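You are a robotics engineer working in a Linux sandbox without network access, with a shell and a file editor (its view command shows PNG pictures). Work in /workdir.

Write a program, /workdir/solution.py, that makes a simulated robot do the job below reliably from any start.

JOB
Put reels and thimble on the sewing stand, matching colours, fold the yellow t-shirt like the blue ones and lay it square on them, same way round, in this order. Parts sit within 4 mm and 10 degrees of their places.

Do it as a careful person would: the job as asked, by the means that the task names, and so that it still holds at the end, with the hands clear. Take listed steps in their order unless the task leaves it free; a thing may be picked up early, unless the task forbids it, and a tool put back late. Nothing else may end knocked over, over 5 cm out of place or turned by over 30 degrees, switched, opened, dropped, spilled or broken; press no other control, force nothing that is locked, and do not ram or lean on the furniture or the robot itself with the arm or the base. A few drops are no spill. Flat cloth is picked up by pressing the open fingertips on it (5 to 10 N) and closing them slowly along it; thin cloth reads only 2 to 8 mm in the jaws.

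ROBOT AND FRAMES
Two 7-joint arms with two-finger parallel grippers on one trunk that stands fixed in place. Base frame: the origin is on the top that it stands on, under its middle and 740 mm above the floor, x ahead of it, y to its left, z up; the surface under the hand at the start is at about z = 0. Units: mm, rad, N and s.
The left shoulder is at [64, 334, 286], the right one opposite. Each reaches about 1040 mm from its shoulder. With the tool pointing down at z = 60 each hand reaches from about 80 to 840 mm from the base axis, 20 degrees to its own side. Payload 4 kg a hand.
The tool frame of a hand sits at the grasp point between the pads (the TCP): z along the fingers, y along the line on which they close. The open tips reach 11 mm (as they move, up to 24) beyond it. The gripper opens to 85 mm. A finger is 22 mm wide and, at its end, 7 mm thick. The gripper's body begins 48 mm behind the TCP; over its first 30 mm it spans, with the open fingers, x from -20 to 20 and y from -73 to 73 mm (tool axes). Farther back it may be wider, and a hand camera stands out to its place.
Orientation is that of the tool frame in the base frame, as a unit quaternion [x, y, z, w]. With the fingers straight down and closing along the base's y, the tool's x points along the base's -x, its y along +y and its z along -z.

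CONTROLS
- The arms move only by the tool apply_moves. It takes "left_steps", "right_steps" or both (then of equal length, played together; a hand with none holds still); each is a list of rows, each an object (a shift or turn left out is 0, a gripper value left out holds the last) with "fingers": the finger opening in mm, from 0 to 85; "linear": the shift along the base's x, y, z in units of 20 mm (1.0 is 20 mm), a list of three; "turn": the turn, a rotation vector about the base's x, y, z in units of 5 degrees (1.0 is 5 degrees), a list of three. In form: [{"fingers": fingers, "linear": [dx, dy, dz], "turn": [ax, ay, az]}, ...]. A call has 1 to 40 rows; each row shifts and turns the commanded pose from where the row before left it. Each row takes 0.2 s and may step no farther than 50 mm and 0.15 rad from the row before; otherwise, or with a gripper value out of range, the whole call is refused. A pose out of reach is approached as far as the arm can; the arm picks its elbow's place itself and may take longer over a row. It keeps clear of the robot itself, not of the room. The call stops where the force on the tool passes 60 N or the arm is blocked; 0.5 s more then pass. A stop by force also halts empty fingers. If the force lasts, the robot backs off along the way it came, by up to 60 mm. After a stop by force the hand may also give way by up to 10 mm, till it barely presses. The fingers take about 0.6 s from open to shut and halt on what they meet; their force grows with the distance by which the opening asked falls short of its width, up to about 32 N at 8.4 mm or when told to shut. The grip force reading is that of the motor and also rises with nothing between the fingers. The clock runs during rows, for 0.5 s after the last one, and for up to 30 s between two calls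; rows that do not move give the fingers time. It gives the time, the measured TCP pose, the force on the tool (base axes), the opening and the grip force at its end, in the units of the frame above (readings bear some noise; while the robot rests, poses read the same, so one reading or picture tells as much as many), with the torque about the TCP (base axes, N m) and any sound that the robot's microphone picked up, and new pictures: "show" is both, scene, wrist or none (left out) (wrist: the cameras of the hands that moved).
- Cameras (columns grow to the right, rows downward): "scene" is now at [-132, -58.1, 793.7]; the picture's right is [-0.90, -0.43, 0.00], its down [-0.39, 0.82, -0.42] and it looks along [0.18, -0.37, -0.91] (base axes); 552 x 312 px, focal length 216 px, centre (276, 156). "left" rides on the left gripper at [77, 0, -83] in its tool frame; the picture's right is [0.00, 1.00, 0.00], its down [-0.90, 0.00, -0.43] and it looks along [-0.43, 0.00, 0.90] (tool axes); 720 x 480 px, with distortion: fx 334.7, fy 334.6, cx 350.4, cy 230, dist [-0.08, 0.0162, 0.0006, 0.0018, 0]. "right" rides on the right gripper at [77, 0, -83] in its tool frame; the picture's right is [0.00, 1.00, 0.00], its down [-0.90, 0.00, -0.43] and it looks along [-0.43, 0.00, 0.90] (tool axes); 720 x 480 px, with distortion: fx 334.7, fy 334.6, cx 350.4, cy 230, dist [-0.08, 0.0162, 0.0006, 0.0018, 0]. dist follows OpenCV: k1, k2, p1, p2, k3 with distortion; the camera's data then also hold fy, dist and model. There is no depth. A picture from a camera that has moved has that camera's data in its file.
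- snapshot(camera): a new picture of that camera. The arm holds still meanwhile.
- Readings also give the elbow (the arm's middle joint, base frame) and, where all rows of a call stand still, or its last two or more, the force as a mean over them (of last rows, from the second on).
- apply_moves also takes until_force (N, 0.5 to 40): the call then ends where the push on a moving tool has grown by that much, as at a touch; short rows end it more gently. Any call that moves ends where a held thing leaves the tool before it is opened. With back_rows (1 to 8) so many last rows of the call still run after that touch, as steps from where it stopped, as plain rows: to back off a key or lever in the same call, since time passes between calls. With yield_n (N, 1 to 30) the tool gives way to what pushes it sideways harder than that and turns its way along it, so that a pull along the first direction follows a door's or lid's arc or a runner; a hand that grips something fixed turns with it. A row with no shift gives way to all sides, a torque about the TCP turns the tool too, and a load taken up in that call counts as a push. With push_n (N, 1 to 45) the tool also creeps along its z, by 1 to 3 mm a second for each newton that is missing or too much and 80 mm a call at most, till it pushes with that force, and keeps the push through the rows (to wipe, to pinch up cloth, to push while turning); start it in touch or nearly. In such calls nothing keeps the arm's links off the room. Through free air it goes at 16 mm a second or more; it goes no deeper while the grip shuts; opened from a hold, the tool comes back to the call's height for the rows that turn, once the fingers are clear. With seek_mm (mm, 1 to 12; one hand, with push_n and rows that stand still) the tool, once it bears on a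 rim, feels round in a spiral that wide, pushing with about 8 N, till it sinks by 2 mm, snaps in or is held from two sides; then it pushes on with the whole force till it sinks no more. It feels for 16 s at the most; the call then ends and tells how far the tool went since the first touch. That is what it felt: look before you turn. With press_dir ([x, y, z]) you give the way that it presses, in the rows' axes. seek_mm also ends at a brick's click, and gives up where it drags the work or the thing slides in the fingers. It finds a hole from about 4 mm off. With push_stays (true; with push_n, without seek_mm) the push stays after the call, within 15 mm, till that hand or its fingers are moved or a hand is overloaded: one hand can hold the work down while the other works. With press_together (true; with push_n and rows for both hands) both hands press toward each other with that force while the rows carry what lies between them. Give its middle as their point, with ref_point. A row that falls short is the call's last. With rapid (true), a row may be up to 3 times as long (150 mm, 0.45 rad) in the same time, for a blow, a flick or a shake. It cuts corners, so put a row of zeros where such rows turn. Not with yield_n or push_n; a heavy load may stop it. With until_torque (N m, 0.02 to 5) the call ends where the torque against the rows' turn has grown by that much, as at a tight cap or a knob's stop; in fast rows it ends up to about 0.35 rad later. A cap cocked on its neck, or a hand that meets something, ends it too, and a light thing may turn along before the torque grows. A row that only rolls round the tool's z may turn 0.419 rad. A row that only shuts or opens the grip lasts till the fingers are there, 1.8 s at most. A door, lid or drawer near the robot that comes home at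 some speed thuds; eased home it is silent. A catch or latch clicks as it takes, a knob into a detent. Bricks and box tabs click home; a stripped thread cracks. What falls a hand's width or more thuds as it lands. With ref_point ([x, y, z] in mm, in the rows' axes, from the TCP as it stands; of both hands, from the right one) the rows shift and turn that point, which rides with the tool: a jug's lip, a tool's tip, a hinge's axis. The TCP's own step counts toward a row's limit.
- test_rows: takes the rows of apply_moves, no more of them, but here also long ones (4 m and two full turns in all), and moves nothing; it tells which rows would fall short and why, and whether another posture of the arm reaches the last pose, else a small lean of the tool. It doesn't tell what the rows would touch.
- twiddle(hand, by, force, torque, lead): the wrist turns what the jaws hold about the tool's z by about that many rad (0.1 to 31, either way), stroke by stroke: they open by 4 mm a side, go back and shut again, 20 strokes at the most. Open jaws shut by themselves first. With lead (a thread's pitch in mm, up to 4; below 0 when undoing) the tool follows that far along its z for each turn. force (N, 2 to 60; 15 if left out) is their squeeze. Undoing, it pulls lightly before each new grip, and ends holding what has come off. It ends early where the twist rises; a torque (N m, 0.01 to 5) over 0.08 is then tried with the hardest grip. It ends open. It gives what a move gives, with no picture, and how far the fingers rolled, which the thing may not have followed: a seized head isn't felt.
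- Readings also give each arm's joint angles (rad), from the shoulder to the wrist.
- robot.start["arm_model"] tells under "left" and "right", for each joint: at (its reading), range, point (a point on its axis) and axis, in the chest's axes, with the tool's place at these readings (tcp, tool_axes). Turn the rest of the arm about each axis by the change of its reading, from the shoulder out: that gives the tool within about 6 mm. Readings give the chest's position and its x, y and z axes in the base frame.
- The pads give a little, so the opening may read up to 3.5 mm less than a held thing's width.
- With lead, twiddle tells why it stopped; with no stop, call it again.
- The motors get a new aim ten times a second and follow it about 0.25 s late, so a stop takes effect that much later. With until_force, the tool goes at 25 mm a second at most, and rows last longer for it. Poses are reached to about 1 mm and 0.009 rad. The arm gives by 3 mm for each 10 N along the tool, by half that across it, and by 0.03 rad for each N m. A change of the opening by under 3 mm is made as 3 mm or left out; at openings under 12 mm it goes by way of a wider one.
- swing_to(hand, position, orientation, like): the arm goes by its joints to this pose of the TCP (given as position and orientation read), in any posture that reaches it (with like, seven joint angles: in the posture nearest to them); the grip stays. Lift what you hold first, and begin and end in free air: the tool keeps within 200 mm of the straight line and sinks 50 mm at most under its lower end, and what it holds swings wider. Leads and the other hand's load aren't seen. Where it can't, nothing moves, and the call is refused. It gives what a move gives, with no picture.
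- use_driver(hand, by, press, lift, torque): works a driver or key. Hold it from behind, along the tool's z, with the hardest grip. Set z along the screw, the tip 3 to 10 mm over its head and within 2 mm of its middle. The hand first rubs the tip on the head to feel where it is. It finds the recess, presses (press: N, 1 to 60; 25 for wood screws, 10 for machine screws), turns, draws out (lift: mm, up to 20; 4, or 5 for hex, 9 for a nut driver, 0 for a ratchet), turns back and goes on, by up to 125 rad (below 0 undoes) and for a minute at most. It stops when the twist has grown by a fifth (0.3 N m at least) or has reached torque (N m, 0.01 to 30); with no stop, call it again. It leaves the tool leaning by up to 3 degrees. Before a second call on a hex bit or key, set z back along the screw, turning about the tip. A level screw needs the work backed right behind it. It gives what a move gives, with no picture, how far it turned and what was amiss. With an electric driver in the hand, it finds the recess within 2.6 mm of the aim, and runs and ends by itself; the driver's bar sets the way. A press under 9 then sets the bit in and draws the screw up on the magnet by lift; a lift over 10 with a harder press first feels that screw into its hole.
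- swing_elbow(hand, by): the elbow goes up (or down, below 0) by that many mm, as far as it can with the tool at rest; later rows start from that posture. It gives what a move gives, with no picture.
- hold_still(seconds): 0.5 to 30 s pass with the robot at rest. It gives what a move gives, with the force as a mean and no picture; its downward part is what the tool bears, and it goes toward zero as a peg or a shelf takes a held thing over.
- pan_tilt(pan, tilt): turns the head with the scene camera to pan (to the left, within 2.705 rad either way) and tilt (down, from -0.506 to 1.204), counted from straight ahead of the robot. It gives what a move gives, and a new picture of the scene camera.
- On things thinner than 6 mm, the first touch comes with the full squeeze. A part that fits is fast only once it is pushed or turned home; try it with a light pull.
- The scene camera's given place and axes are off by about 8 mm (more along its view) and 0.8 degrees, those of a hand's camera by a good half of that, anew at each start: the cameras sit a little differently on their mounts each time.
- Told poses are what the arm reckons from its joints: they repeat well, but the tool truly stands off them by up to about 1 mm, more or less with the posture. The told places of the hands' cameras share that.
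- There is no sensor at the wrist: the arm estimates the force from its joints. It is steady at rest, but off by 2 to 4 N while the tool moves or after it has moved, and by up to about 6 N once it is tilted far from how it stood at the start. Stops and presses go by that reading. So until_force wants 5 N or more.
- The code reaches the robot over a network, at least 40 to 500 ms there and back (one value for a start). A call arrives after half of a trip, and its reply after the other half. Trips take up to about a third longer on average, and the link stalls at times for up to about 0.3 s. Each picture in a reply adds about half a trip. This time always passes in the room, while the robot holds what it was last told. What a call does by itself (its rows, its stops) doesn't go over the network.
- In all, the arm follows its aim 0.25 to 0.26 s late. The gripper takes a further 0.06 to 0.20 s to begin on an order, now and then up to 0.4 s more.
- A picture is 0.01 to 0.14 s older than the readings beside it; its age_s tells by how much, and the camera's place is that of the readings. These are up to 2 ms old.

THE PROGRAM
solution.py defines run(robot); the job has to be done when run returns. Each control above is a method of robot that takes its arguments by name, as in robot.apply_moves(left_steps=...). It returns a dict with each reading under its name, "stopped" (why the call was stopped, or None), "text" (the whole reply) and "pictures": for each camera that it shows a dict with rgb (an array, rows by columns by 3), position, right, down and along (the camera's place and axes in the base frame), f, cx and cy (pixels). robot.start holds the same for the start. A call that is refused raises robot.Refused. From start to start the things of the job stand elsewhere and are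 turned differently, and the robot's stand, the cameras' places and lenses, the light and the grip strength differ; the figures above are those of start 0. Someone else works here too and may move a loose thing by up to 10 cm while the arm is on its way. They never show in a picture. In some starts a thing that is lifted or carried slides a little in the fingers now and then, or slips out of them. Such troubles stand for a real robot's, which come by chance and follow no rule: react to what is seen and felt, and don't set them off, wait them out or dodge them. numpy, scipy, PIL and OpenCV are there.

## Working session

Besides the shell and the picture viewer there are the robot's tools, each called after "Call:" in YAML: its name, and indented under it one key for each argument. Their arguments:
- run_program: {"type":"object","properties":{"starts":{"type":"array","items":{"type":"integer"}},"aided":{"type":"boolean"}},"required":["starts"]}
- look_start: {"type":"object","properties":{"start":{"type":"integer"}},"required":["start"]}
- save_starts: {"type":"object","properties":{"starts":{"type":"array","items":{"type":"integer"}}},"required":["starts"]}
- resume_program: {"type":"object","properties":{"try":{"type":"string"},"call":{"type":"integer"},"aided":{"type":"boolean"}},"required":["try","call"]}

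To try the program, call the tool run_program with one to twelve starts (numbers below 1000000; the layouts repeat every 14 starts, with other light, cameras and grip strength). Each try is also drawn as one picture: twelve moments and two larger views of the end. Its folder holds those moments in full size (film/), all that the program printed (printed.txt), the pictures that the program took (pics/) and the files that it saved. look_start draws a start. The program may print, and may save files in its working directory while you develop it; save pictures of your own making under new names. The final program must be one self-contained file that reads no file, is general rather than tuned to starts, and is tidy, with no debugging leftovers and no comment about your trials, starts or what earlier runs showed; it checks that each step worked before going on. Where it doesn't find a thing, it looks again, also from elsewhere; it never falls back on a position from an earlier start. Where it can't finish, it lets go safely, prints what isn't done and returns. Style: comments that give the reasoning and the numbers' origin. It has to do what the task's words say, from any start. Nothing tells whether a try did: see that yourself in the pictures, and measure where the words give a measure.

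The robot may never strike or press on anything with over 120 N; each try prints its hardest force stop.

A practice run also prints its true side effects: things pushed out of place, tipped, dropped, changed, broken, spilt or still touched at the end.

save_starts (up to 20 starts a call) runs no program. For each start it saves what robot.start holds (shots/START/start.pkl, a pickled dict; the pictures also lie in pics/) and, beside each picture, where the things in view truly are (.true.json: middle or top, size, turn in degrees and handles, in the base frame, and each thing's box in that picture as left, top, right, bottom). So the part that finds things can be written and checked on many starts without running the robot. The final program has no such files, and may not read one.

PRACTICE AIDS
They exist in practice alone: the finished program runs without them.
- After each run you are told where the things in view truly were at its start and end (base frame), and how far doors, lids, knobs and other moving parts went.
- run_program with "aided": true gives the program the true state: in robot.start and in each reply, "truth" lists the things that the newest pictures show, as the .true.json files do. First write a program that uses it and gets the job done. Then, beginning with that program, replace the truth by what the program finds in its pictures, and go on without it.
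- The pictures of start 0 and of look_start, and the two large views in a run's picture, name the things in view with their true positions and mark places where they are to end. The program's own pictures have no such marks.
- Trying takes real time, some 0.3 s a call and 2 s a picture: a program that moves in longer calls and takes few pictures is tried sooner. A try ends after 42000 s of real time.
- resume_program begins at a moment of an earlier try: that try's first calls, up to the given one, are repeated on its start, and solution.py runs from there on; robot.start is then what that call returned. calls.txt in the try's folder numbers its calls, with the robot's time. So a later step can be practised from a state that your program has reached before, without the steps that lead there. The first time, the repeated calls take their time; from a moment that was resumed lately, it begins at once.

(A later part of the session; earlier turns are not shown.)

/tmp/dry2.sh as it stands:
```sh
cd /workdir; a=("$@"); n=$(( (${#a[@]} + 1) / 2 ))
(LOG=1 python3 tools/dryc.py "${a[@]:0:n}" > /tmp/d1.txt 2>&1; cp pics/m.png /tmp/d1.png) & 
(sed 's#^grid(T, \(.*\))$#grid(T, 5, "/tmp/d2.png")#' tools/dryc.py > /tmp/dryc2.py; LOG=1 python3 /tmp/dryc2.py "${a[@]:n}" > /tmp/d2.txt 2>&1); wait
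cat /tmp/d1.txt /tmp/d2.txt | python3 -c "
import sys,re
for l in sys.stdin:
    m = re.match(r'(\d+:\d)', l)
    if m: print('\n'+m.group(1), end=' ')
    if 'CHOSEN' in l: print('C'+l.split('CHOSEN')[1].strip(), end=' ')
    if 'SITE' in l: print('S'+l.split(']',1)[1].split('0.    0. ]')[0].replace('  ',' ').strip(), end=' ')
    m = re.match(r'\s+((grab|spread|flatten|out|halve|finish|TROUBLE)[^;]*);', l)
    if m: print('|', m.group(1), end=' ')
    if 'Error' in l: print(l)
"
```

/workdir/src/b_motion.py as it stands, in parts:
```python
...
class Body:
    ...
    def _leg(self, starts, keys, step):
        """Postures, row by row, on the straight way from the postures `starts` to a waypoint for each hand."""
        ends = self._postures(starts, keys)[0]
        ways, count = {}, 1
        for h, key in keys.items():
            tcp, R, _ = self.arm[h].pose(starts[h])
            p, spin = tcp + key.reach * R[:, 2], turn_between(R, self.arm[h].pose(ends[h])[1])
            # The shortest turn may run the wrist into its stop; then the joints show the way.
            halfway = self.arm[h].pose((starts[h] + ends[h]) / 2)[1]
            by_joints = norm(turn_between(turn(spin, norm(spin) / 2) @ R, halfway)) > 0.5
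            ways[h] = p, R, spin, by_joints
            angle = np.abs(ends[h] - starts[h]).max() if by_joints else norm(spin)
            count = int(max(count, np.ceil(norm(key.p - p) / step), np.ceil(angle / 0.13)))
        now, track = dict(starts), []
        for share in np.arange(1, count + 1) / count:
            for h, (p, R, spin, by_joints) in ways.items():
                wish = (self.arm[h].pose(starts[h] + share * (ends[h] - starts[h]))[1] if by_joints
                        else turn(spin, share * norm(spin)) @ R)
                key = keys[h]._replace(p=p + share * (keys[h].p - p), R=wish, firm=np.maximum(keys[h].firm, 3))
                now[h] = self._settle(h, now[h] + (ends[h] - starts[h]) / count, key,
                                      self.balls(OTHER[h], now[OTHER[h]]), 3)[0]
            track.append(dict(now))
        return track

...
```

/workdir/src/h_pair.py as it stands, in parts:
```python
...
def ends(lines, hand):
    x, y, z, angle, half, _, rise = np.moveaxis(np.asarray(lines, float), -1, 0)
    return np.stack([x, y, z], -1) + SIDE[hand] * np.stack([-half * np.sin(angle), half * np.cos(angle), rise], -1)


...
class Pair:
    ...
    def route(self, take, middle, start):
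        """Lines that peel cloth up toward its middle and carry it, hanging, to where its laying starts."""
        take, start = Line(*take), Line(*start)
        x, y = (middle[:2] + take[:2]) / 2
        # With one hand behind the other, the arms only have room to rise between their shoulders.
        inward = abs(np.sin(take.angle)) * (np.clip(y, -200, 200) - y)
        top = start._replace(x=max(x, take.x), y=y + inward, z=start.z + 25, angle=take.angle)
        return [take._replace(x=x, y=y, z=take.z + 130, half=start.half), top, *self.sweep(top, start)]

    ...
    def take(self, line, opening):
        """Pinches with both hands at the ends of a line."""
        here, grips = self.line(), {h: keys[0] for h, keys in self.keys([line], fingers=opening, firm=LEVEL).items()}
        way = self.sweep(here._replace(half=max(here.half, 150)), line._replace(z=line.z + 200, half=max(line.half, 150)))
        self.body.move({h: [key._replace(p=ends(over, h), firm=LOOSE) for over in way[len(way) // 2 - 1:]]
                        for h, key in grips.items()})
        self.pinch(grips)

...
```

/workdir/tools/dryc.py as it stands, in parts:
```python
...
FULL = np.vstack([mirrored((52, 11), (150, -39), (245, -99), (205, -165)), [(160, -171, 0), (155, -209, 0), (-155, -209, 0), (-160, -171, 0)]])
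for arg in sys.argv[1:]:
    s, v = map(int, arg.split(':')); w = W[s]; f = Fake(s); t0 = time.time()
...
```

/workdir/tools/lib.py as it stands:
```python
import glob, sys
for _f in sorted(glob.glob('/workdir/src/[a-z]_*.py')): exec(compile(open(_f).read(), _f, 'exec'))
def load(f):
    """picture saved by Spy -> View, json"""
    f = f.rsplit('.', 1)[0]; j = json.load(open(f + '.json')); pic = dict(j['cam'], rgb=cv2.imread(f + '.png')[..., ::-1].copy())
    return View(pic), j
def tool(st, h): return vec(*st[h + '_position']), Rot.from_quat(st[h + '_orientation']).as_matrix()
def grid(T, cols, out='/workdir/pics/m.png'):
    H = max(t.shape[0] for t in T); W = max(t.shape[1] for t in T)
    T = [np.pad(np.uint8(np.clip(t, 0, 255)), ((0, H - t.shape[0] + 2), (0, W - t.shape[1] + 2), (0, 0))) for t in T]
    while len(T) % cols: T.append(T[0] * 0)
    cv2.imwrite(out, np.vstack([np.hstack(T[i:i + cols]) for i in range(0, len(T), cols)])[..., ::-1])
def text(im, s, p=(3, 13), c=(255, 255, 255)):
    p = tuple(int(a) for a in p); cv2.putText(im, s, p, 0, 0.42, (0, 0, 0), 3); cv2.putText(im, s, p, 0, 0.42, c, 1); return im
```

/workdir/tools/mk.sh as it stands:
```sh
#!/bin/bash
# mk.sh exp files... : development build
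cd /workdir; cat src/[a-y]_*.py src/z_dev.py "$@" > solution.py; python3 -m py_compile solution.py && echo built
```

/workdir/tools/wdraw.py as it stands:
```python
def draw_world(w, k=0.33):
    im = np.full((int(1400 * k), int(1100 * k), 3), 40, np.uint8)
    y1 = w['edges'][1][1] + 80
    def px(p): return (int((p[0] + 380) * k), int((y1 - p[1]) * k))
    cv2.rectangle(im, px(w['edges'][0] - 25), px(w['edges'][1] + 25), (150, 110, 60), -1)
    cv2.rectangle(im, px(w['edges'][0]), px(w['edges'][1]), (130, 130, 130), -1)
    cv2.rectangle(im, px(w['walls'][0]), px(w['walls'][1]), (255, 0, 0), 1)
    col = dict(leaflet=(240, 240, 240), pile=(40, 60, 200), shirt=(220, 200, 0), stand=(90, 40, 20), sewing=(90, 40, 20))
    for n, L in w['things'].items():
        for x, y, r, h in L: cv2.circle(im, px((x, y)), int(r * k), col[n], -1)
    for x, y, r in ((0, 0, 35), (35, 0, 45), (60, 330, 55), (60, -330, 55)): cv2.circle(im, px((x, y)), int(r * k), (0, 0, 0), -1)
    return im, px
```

```bash
cd /workdir && awk '/^13:1/{f=1} /^3:0/{f=0} f' /tmp/d1.txt | sed -n '/halve 103/,$p' | cut -c1-230
```

```text
  halve 103;apply overlook 11 106 [410,-199,380] [1.0,0.8,-0.1,0.4,0.0,1.8,-1.0] [410,-479,380] [-0.2,0.2,0.3,1.4,-0.1,1.6,0.5] 
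apply make_way 13 110 [507,375,379] [-0.0,0.3,0.1,1.2,-0.0,1.6,0.0] [410,-479,380] [-0.2,0.2,0.3,1.4,-0.1,1.6,0.5] 
apply look_from 12 113 [507,375,379] [-0.0,0.3,0.1,1.2,-0.0,1.6,0.0] [284,39,345] [1.0,0.4,-0.3,1.3,0.3,1.6,-1.3] 
   OPTION 0 1.6 [ 3.6 51.4  4.9 54.4] [ 315.5 -251.3    0.    -1.4   84. ] [351.9  79.4  64.   -1.8  84. ]
   OPTION 0 1.6 [54.5 26.2 39.5 34.1] [ 346.5 -426.6    0.    -1.4   84. ] [305.2 -92.4  64.   -1.8  84. ]
   OPTION 0 1.6 [12.3  1.2 13.2  3.8] [ 315.5 -251.3    0.     1.7   84. ] [351.9  79.4  64.    1.3  84. ]
   OPTION 0 1.6 [43.1 33.4 47.  33.9] [ 346.5 -426.6    0.     1.7   84. ] [305.2 -92.4  64.    1.3  84. ]
   OPTION 4 0 [4. 4. 4. 4.] [ 315.5 -251.3    0.    -1.4   84. ] [351.9  79.4  64.   -1.8  84. ]
   OPTION 4 0 [4. 4. 4. 4.] [ 346.5 -426.6    0.    -1.4   84. ] [305.2 -92.4  64.   -1.8  84. ]
   OPTION 4 0 [4. 4. 4. 4.] [ 315.5 -251.3    0.     1.7   84. ] [351.9  79.4  64.    1.3  84. ]
   OPTION 4 0 [4. 4. 4. 4.] [ 346.5 -426.6    0.     1.7   84. ] [305.2 -92.4  64.    1.3  84. ]
   CHOSEN 1.2 [ 1.6 -1.6]
apply take 12 116 [408,285,346] [-0.1,0.3,-0.2,1.4,-0.0,1.7,1.3] [355,-53,319] [0.7,0.2,-0.2,1.6,0.2,1.4,-0.8] 
apply take 12 119 [307,190,313] [0.1,0.3,-0.6,1.6,0.1,1.6,2.3] [426,-146,294] [0.4,0.3,-0.1,1.6,0.0,1.3,-0.3] 
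apply take 12 122 [169,-269,214] [0.8,0.6,-0.7,1.6,0.3,0.6,1.4] [463,-225,216] [0.2,0.4,-0.1,1.7,0.0,1.1,-0.1] 
swing pinch 0 123 [169,-269,214] [1.3,0.5,-0.0,1.6,-0.4,0.6,2.1] [463,-225,216] [0.2,0.4,-0.1,1.7,0.0,1.1,-0.1] 
apply pinch 7 125 [233,-265,56] [1.4,1.0,0.2,1.1,-0.2,1.1,1.8] [398,-236,56] [0.2,0.5,-0.1,2.1,0.1,0.5,-0.2] 
apply pinch 12 128 [233,-265,34] [1.4,1.0,0.2,1.1,-0.2,1.0,1.8] [398,-236,33] [0.2,0.6,-0.1,2.2,0.1,0.4,-0.2] 
apply lay 19 133 [240,-199,452] [1.4,0.5,0.3,0.7,-0.0,1.7,1.9] [393,-165,442] [1.0,0.3,-0.3,1.7,1.0,1.8,-1.1]  ARMS -45 6/5
apply lay 18 137 [250,-51,438] [1.6,0.4,0.4,1.0,0.2,1.9,1.5] [405,-48,428] [1.1,0.5,-0.3,1.5,1.2,1.9,-1.7]  ARMS -45 7/3
apply lay 18 141 [266,75,427] [1.4,0.3,0.4,1.3,0.2,2.0,1.9] [417,49,422] [1.2,0.7,0.0,0.8,0.9,2.0,-1.3]  ARMS -90 7/3
apply lay 16 145 [247,4,338] [1.3,0.2,0.3,1.5,-0.0,1.5,2.3] [400,-29,336] [1.1,0.5,0.1,1.3,0.4,1.6,-1.7]  ARMS -70 6/5
apply lay 15 149 [228,-67,250] [1.3,0.4,0.2,1.6,-0.1,1.3,2.3] [382,-94,242] [1.1,0.8,0.0,1.4,0.6,1.8,-1.5]  ARMS -63 6/4
apply lay 15 152 [245,3,159] [1.5,0.6,0.4,1.7,0.1,1.2,1.8] [400,-21,154] [1.2,0.9,0.0,1.4,0.6,1.5,-1.6]  ARMS -67 5/3
apply lay 15 156 [271,97,80] [1.1,0.5,0.3,2.1,-0.1,0.8,2.4] [427,68,76] [1.1,1.2,-0.0,1.0,0.6,1.6,-1.5]  ARMS -83 5/3
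apply let_go 1 157 [271,97,80] [1.1,0.5,0.3,2.1,-0.1,0.8,2.4] [427,68,76] [1.1,1.2,-0.0,1.0,0.6,1.6,-1.5]  ARMS -44 5/3
apply let_go 3 158 [275,86,159] [1.1,0.4,0.3,1.9,-0.0,1.0,2.4] [412,99,141] [1.2,1.1,-0.0,0.8,0.6,1.8,-1.4]  ARMS -35 5/3
  finish 158  ARMS -45 6/5  ARMS -45 7/3  ARMS -90 7/3  ARMS -70 6/5  ARMS -63 6/4  ARMS -67 5/3  ARMS -83 5/3  ARMS -44 5/3  ARMS -35 5/3; cpu 11
```

```bash
cd /workdir && sed 's#LAY = \[\]; lay = F.pair.lay; .*#LAY = []; lay = F.pair.lay; F.pair.lay = lambda r, L: (LAY.append(L), dbg(r, L), lay(r, L))#; s#^for arg in sys.argv#def dbg(r, L):\n    if len(LAY) < 4: return\n    post = {h: b.joints(h) for h in HANDS}\n    for keys in zip(*F.pair.keys(r).values()):\n        keys = dict(zip(HANDS, keys)); e, c = b._postures(post, keys); print("KEY", [k.p for k in keys.values()], list(e.values()), round(c, 2))\n        for post in b._leg(post, keys, 45): print("    ", *post.values())\nfor arg in sys.argv#' tools/dryc.py > /tmp/dbg.py && python3 /tmp/dbg.py 13:1 | cut -c1-220
```

```text
13:1  grab 29;  spread 53;  flatten 77;  out 85;  halve 103;KEY [array([ 242. , -309.5,  130. ]), array([ 403.5, -280.9,  130. ])] [array([ 1.3,  1.2, -0. ,  0.4,  0. ,  1.7,  1.7]), array([ 0.2,  0.3,  0.1,  2.1, -0. , 
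     [ 1.2  1.1 -0.2  0.7  0.1  1.4  1.6] [ 0.2  0.5  0.   2.1  0.   0.6 -0.1]
     [ 1.2  1.2 -0.1  0.4 -0.1  1.7  1.7] [ 0.2  0.5  0.   2.   0.   0.8 -0.1]
     [ 1.2  1.2 -0.2  0.4  0.1  1.7  1.7] [ 0.3  0.4  0.1  2.   0.   0.9 -0. ]
KEY [array([ 242. , -215.7,  437. ]), array([ 403.5, -187.2,  437. ])] [array([ 1.2,  0.4,  0. ,  0.9, -0.1,  1.5,  1.7]), array([ 0.4,  0.2, -0. ,  1.1,  0. ,  1.9, -0.2])] 0.11
     [ 1.3  1.1  0.1  0.4 -0.1  1.8  1.9] [ 0.3  0.3  0.1  1.9  0.   1.  -0.1]
     [ 1.3  1.1  0.1  0.4 -0.1  1.8  1.8] [ 0.6  0.2  0.4  1.9  0.   1.1 -0.1]
     [ 1.3  1.   0.1  0.4 -0.1  1.8  1.8] [ 0.8  0.2  0.5  1.8  0.1  1.2 -0.2]
     [ 1.2  0.9 -0.1  0.4 -0.   1.9  1.9] [ 1.1  0.2  0.8  1.7  0.   1.3 -0.1]
     [ 1.2  0.9 -0.1  0.4  0.   1.9  1.8] [ 1.3  0.2  1.   1.6  0.   1.4 -0.1]
     [ 1.2  0.8 -0.1  0.4  0.   1.9  1.9] [ 1.5  0.2  1.2  1.6  0.   1.5 -0.2]
     [ 1.2  0.7 -0.1  0.5  0.   1.9  1.8] [ 1.7  0.2  1.3  1.5  0.1  1.6 -0.3]
     [ 1.4  0.6  0.2  0.5 -0.1  1.9  1.9] [ 2.   0.4  1.4  1.5  0.4  1.5 -0.2]
KEY [array([ 248.9, -116.3,  428.7]), array([ 412.8, -111.6,  428.7])] [array([ 1.2,  0.3, -0. ,  1. , -0. ,  1.7,  2. ]), array([ 0.6,  0.3,  0. ,  1.1,  0. ,  1.8, -0.5])] 0.1
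     [ 1.5  0.5  0.6  0.7 -0.2  1.7  2. ] [ 1.8  0.3  0.9  1.8  0.9  1.5 -0.9]
     [ 1.2  0.5 -0.   0.7  0.   1.8  1.4] [ 1.8  0.3  0.8  1.8  0.9  1.6 -1. ]
     [ 1.2  0.5 -0.2  0.7  0.2  1.8  1.3] [ 1.8  0.3  0.8  1.8  0.9  1.6 -1.1]
     [ 1.2  0.5 -0.2  0.7  0.2  1.8  1.3] [ 1.8  0.3  0.8  1.8  0.9  1.5 -1.1]
     [ 1.2  0.5 -0.2  0.8  0.3  1.9  1.2] [ 1.9  0.3  0.8  1.8  0.9  1.5 -1.3]
     [ 1.2  0.5 -0.2  0.8  0.3  1.9  1.2] [ 2.   0.3  0.9  1.8  0.9  1.5 -1.4]
     [ 1.2  0.5 -0.4  0.8  0.5  1.9  1.1] [ 2.   0.3  0.9  1.8  0.9  1.4 -1.5]
KEY [array([257.4, -16.8, 420.3]), array([420.3, -36.1, 420.3])] [array([ 1.1,  0.2, -0. ,  1.2,  0.1,  1.7,  2.1]), array([ 0.7,  0.4, -0. ,  1. , -0. ,  1.8, -0.8])] 0.01
     [ 1.3  0.5 -0.2  0.9  0.4  1.9  1. ] [ 2.   0.3  0.9  1.8  0.9  1.4 -1.6]
     [ 1.2  0.5 -0.4  0.9  0.5  1.9  0.9] [ 1.9  0.4  0.7  1.8  1.   1.5 -1.7]
     [ 1.2  0.5 -0.3  0.9  0.5  1.9  1. ] [ 1.9  0.4  0.7  1.7  1.   1.5 -1.7]
     [ 1.2  0.5 -0.3  0.9  0.5  1.9  1.1] [ 1.9  0.4  0.8  1.7  0.9  1.5 -1.7]
     [ 1.3  0.4 -0.2  0.9  0.5  1.9  1.1] [ 1.9  0.5  0.8  1.7  0.9  1.5 -1.8]
     [ 1.3  0.4 -0.2  1.   0.5  1.9  1.1] [ 1.8  0.5  0.6  1.7  1.   1.5 -1.8]
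     [1.5 0.4 0.3 1.  0.2 2.  1.5] [ 1.9  0.6  1.1  1.5  0.7  1.4 -1.3]
     [1.4 0.4 0.  1.1 0.5 1.9 1.6] [ 1.9  0.6  0.9  1.6  0.8  1.4 -1.6]
     [1.5 0.4 0.2 1.1 0.4 1.9 1.7] [ 1.9  0.6  0.9  1.6  0.8  1.5 -1.7]
     [1.5 0.4 0.1 1.1 0.4 1.9 1.7] [ 1.8  0.9  1.5  1.2  0.   1.6 -0.7]
KEY [array([267.8,  82.5, 412. ]), array([426. ,  39.6, 412. ])] [array([ 0.1,  0.2, -1.1,  1.4,  0.3,  1.8,  2.2]), array([ 0.8,  0.6,  0. ,  0.7,  0. ,  1.9, -1.1])] 0.67
     [ 1.4  0.4 -0.   1.1  0.5  1.9  1.7] [ 1.7  0.8  1.   1.2  0.5  1.7 -1. ]
     [ 1.3  0.3 -0.   1.1  0.4  1.9  1.8] [ 1.7  0.8  1.   1.1  0.5  1.7 -1. ]
     [1.3 0.3 0.1 1.1 0.3 1.9 1.9] [ 1.6  0.8  0.9  1.   0.5  1.8 -1. ]
     [1.3 0.3 0.2 1.1 0.2 1.9 1.9] [ 1.6  0.8  1.   0.9  0.4  1.8 -1. ]
     [1.4 0.3 0.4 1.2 0.1 1.9 2. ] [ 1.6  0.9  1.1  0.9  0.3  1.8 -0.9]
     [1.2 0.3 0.1 1.2 0.2 2.  1.9] [ 1.6  0.9  1.1  0.8  0.2  1.8 -0.9]
     [1.5 0.3 0.6 1.2 0.1 2.  2. ] [ 1.6  0.9  1.2  0.8  0.1  1.8 -0.8]
     [1.3 0.3 0.3 1.2 0.2 2.  1.9] [ 1.6  0.9  1.2  0.8  0.1  1.8 -0.9]
  finish 158  ARMS -45 6/5  ARMS -45 7/3  ARMS -90 7/3  ARMS -70 6/5  ARMS -63 6/4  ARMS -67 5/3  ARMS -83 5/3  ARMS -44 5/3  ARMS -35 5/3; cpu 11
```

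```bash
cd /workdir && python3 - <<'E'
p='src/h_pair.py'; s=open(p).read()
s=s.replace("""        # With one hand behind the other, the arms only have room to rise between their shoulders.
""","""        # With one hand behind the other, the near one would rise into the other's forearm: they turn aside.
""").replace("y=y + inward, z=start.z + 25, angle=take.angle)","y=y + inward, z=start.z + 25, angle=np.clip(take.angle, -1, 1))")
open(p,'w').write(s)
E
bash /tmp/dry2.sh 13:1 3:0 0:2 9:1 2:3 8:0 6:1 12:0 | sed 's/.*halve//'; tools/mk.sh exp/c3.py
```

```text
 103 C1.1 [ 1.6 -1.6] | finish 156  SHORT left row 15 4mm 0.00rad q=[1.26, 0.8, 0.07, 0.43, 0.0, 2.04, 2.42] ARMS -39 6/4  ARMS -54 7/3  ARMS -33 9/4  ARMS -48 6/4  ARMS -69 5/3  ARMS -53 5/3  ARMS -44 5/3  ARMS -32 5/3 
 95 C1.6 [ 1.6 -1.6] | finish 137 
 108 C1.9 [ 1.6 -1.6] | finish 146  SHORT right row 2 6mm 0.01rad q=[0.96, 1.27, 0.13, 0.2, 0.01, 2.04, -1.23] 
 105 C1.8 [ 1.6 -1.6] | finish 146 
 109 C2.9 [1.6 1.6] | finish 140 
 101 C3.9 [ 1.6 -1.6] | finish 138 
 92 C2.7 [1.6 1.6] | finish 129 
 93 C4.6 [-3.1  0. ] | finish 123 built
```

```bash
cd /workdir && python3 /tmp/dbg.py 13:1 | cut -c1-220 | head -30; awk '/^13:1/{f=1} /^3:0/{f=0} f' /tmp/d1.txt | sed -n '/halve 103/,$p' | cut -c1-230 | tail -15
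```

```text
13:1  grab 29;  spread 53;  flatten 77;  out 85;  halve 103;KEY [array([ 242. , -309.5,  130. ]), array([ 403.5, -280.9,  130. ])] [array([ 1.3,  1.2, -0. ,  0.4,  0. ,  1.7,  1.7]), array([ 0.2,  0.3,  0.1,  2.1, -0. , 
     [ 1.2  1.1 -0.2  0.7  0.1  1.4  1.6] [ 0.2  0.5  0.   2.1  0.   0.6 -0.1]
     [ 1.2  1.2 -0.1  0.4 -0.1  1.7  1.7] [ 0.2  0.5  0.   2.   0.   0.8 -0.1]
     [ 1.2  1.2 -0.2  0.4  0.1  1.7  1.7] [ 0.3  0.4  0.1  2.   0.   0.9 -0. ]
KEY [array([ 253.8, -157.1,  437. ]), array([ 391.8, -245.8,  437. ])] [array([ 1.2,  0.6, -0. ,  0.6, -0. ,  1.9,  2.5]), array([ 0.2,  0.2, -0.1,  1.2,  0. ,  1.9, -0.8])] 0.04
     [ 1.3  1.1  0.   0.4 -0.   1.8  1.8] [ 0.2  0.3 -0.   1.9  0.1  1.  -0.2]
     [ 1.3  1.1  0.1  0.4 -0.1  1.9  1.9] [ 0.6  0.3  0.3  1.9  0.1  1.1 -0.3]
     [ 1.3  1.   0.3  0.4 -0.1  1.9  2.3] [ 1.   0.2  0.7  1.8  0.1  1.2 -0.4]
     [ 1.2  1.  -0.1  0.4  0.1  2.   2.1] [ 1.1  0.2  0.9  1.8  0.1  1.3 -0.5]
     [ 1.2  0.9 -0.2  0.4  0.2  2.   2.3] [ 1.4  0.2  1.1  1.7  0.1  1.4 -0.7]
     [ 1.2  0.8 -0.2  0.4  0.2  2.1  2.4] [ 1.5  0.2  1.2  1.6  0.1  1.5 -0.9]
     [ 1.2  0.7 -0.1  0.5  0.1  2.   2.4] [ 1.9  0.5  1.6  1.6  0.3  1.5 -1. ]
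     [1.3 0.6 0.  0.5 0.2 2.  2.2] [ 1.7  1.1  2.1  1.5 -0.2  1.5 -0.4]
KEY [array([257.7, -76.9, 428.7]), array([ 404. , -151. ,  428.7])] [array([1.1, 0.4, 0. , 1. , 0. , 1.8, 2.5]), array([ 0.5,  0.2, -0. ,  1.2,  0. ,  1.8, -0.9])] 0.0
     [1.3 0.6 0.  0.7 0.3 1.9 2.2] [ 1.7  0.8  1.2  1.6  0.7  1.6 -1.3]
     [ 1.3  0.5 -0.   0.7  0.2  1.9  2.3] [ 1.6  0.6  0.9  1.6  0.8  1.7 -1.4]
     [ 1.2  0.5  0.1  0.7 -0.   1.9  2.1] [ 1.6  0.6  0.9  1.6  0.7  1.7 -1.4]
     [1.2 0.5 0.  0.7 0.1 1.9 2.1] [ 1.7  0.7  1.1  1.5  0.6  1.7 -1.2]
     [ 1.2  0.5 -0.2  0.8  0.2  1.9  2.1] [ 1.6  0.6  0.7  1.6  0.8  1.8 -1.4]
     [ 1.3  0.5  0.3  0.8 -0.   2.   2.1] [ 1.6  0.6  0.8  1.5  0.8  1.8 -1.4]
     [1.2 0.5 0.1 0.8 0.  2.  1.9] [ 1.6  0.6  1.   1.4  0.6  1.7 -1.2]
     [1.2 0.5 0.  0.8 0.1 2.  1.8] [ 1.7  0.7  1.2  1.3  0.4  1.7 -0.9]
KEY [array([262.3,   3. , 420.3]), array([415.4, -55.9, 420.3])] [array([ 1.1,  0.2, -0. ,  1.2,  0.1,  1.8,  2.4]), array([ 0.7,  0.3,  0. ,  1. , -0. ,  1.8, -1. ])] 0.01
     [ 1.2  0.4 -0.   0.9  0.1  1.9  1.9] [ 1.6  0.7  0.9  1.3  0.6  1.8 -1.1]
     [1.2 0.4 0.  0.9 0.1 1.9 1.9] [ 1.6  0.7  0.9  1.3  0.6  1.8 -1.1]
     [ 1.1  0.4 -0.   0.9  0.   1.9  1.9] [ 1.6  0.7  1.   1.2  0.5  1.8 -1. ]
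     [ 1.1  0.4 -0.   0.9  0.   2.   1.8] [ 1.6  0.7  1.   1.2  0.5  1.8 -1. ]
     [1.1 0.4 0.  1.  0.  2.  1.9] [ 1.6  0.8  1.   1.1  0.4  1.8 -0.9]
     [1.1 0.4 0.  1.  0.  2.  1.9] [ 1.6  0.8  1.   1.1  0.4  1.9 -0.9]
     [ 1.   0.4 -0.   1.   0.   2.   1.9] [ 1.5  0.8  1.1  1.   0.3  1.9 -0.8]
apply take 12 119 [307,190,313] [0.1,0.3,-0.6,1.6,0.1,1.6,2.3] [426,-146,294] [0.4,0.3,-0.1,1.6,0.0,1.3,-0.3] 
apply take 12 122 [169,-269,214] [0.8,0.6,-0.7,1.6,0.3,0.6,1.4] [463,-225,216] [0.2,0.4,-0.1,1.7,0.0,1.1,-0.1] 
swing pinch 0 123 [169,-269,214] [1.3,0.5,-0.0,1.6,-0.4,0.6,2.1] [463,-225,216] [0.2,0.4,-0.1,1.7,0.0,1.1,-0.1] 
apply pinch 7 125 [233,-265,56] [1.4,1.0,0.2,1.1,-0.2,1.1,1.8] [398,-236,56] [0.2,0.5,-0.1,2.1,0.1,0.5,-0.2] 
apply pinch 12 128 [233,-265,34] [1.4,1.0,0.2,1.1,-0.2,1.0,1.8] [398,-236,33] [0.2,0.6,-0.1,2.2,0.1,0.4,-0.2] 
apply lay 18 133 [250,-186,394] [1.3,0.8,0.1,0.4,0.0,2.0,2.4] [391,-244,393] [0.6,0.1,-0.1,1.6,0.5,1.6,-1.4]  SHORT left row 15 4mm 0.00rad q=[1.26, 0.8, 0.07, 0.43, 0.0, 2.04, 2.42] ARMS -39 6/4
apply lay 18 137 [256,-77,443] [1.3,0.4,0.2,0.9,-0.0,1.9,1.9] [398,-136,436] [1.1,0.5,0.1,1.3,0.8,2.0,-1.4]  ARMS -54 7/3
apply lay 18 141 [266,76,425] [1.3,0.3,0.3,1.2,0.2,2.0,1.8] [417,50,422] [1.4,0.8,0.4,0.7,0.6,2.0,-1.1]  ARMS -33 9/4
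swing lay 0 143 [266,76,425] [1.3,0.3,0.3,1.2,0.2,2.0,1.8] [417,50,422] [1.3,0.8,0.2,0.7,0.8,2.0,-1.1] 
apply lay 16 146 [236,-40,286] [1.2,0.4,0.1,1.4,-0.0,1.5,2.2] [387,-66,278] [1.3,0.7,0.2,1.4,0.6,1.7,-1.5]  ARMS -48 6/4
apply lay 16 150 [253,17,147] [1.2,0.6,0.2,1.7,-0.0,1.2,2.3] [406,-9,143] [1.1,0.9,0.1,1.2,0.4,1.6,-1.4]  ARMS -69 5/3
apply lay 15 154 [271,97,80] [1.1,0.5,0.3,2.1,-0.0,0.7,2.2] [427,68,75] [1.2,1.2,0.1,0.9,0.5,1.6,-1.4]  ARMS -53 5/3
apply let_go 1 155 [271,97,80] [1.1,0.5,0.3,2.1,-0.0,0.7,2.2] [427,68,75] [1.2,1.2,0.1,0.9,0.5,1.6,-1.4]  ARMS -44 5/3
apply let_go 3 156 [273,87,159] [1.2,0.4,0.3,2.0,0.0,1.0,2.2] [412,101,139] [1.2,1.2,0.1,0.7,0.5,1.8,-1.3]  ARMS -32 5/3
  finish 156  SHORT left row 15 4mm 0.00rad q=[1.26, 0.8, 0.07, 0.43, 0.0, 2.04, 2.42] ARMS -39 6/4  ARMS -54 7/3  ARMS -33 9/4  ARMS -48 6/4  ARMS -69 5/3  ARMS -53 5/3  ARMS -44 5/3  ARMS -32 5/3; cpu 10
```

```bash
cd /workdir && python3 - <<'E'
p='src/h_pair.py'; s=open(p).read()
s=s.replace("return [take._replace(x=x, y=y, z=take.z + 130, half=start.half), top,","return [top._replace(x=x, y=y + inward / 2, z=take.z + 130), top,")
open(p,'w').write(s)
p='src/b_motion.py'; s=open(p).read()
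s=s.replace("""        for share in np.arange(1, count + 1) / count:
            for h, (p, R, spin, by_joints) in ways.items():""","""        for done in range(count):
            share = (done + 1) / count
            for h, (p, R, spin, by_joints) in ways.items():""").replace("now[h] + (ends[h] - starts[h]) / count, key,","now[h] + (ends[h] - now[h]) / (count - done), key,")
open(p,'w').write(s)
E
bash /tmp/dry2.sh 13:1 3:0 0:2 9:1 2:3 8:0 6:1 12:0 | sed 's/S[0-9.]* \[[^]]*\]//g'; tools/mk.sh exp/c3.py
```

```text
13:1 | grab 29  | spread 53 C0.1 [0. 0.]  | flatten 77 | out 85 C1.3 [-1.6 -1.6] | halve 103 C0.9 [ 1.6 -1.6] | finish 140 
3:0 | grab 29  | spread 53 C0.1 [0. 0.]  | flatten 75 C1.0 [-1.6 -1.6] | halve 95 C1.5 [ 1.6 -1.6] | finish 136 
0:2 | grab 25  | spread 51  | flatten 89 C1.4 [-1.6 -1.6] | halve 108 C1.9 [ 1.6 -1.6] | finish 145  SHORT right row 2 6mm 0.01rad q=[0.96, 1.27, 0.1, 0.2, 0.03, 2.04, -1.24] 
9:1 | grab 30  | spread 55  ARMS -9 13/3 C0.1 [0. 0.]  | flatten 81 | out 88 C1.6 [-1.6 -1.6] | halve 105 C1.8 [ 1.6 -1.6] | finish 145 
2:3 | grab 25  | spread 51  | flatten 90 C1.0 [-1.6  1.6] | halve 109 C2.9 [1.6 1.6] | finish 140 
8:0 | grab 25  | spread 49 C1.8 [0. 0.]  | flatten 76 | out 83 C2.5 [-1.6 -1.6] | halve 106 C3.9 [ 1.6 -1.6] | finish 144  ARMS -1 6/3 
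6:1 | grab 26  | spread 49 C0.2 [0. 0.]  | flatten 73 C1.0 [-1.6  1.6] | halve 92 C2.7 [1.6 1.6] | finish 129 
12:0 | grab 25  | spread 50 C0.1 [0. 0.]  | flatten 72 C1.0 [-1.6  1.6] | halve 93 C4.5 [-3.1  0. ] | finish 123 built
```

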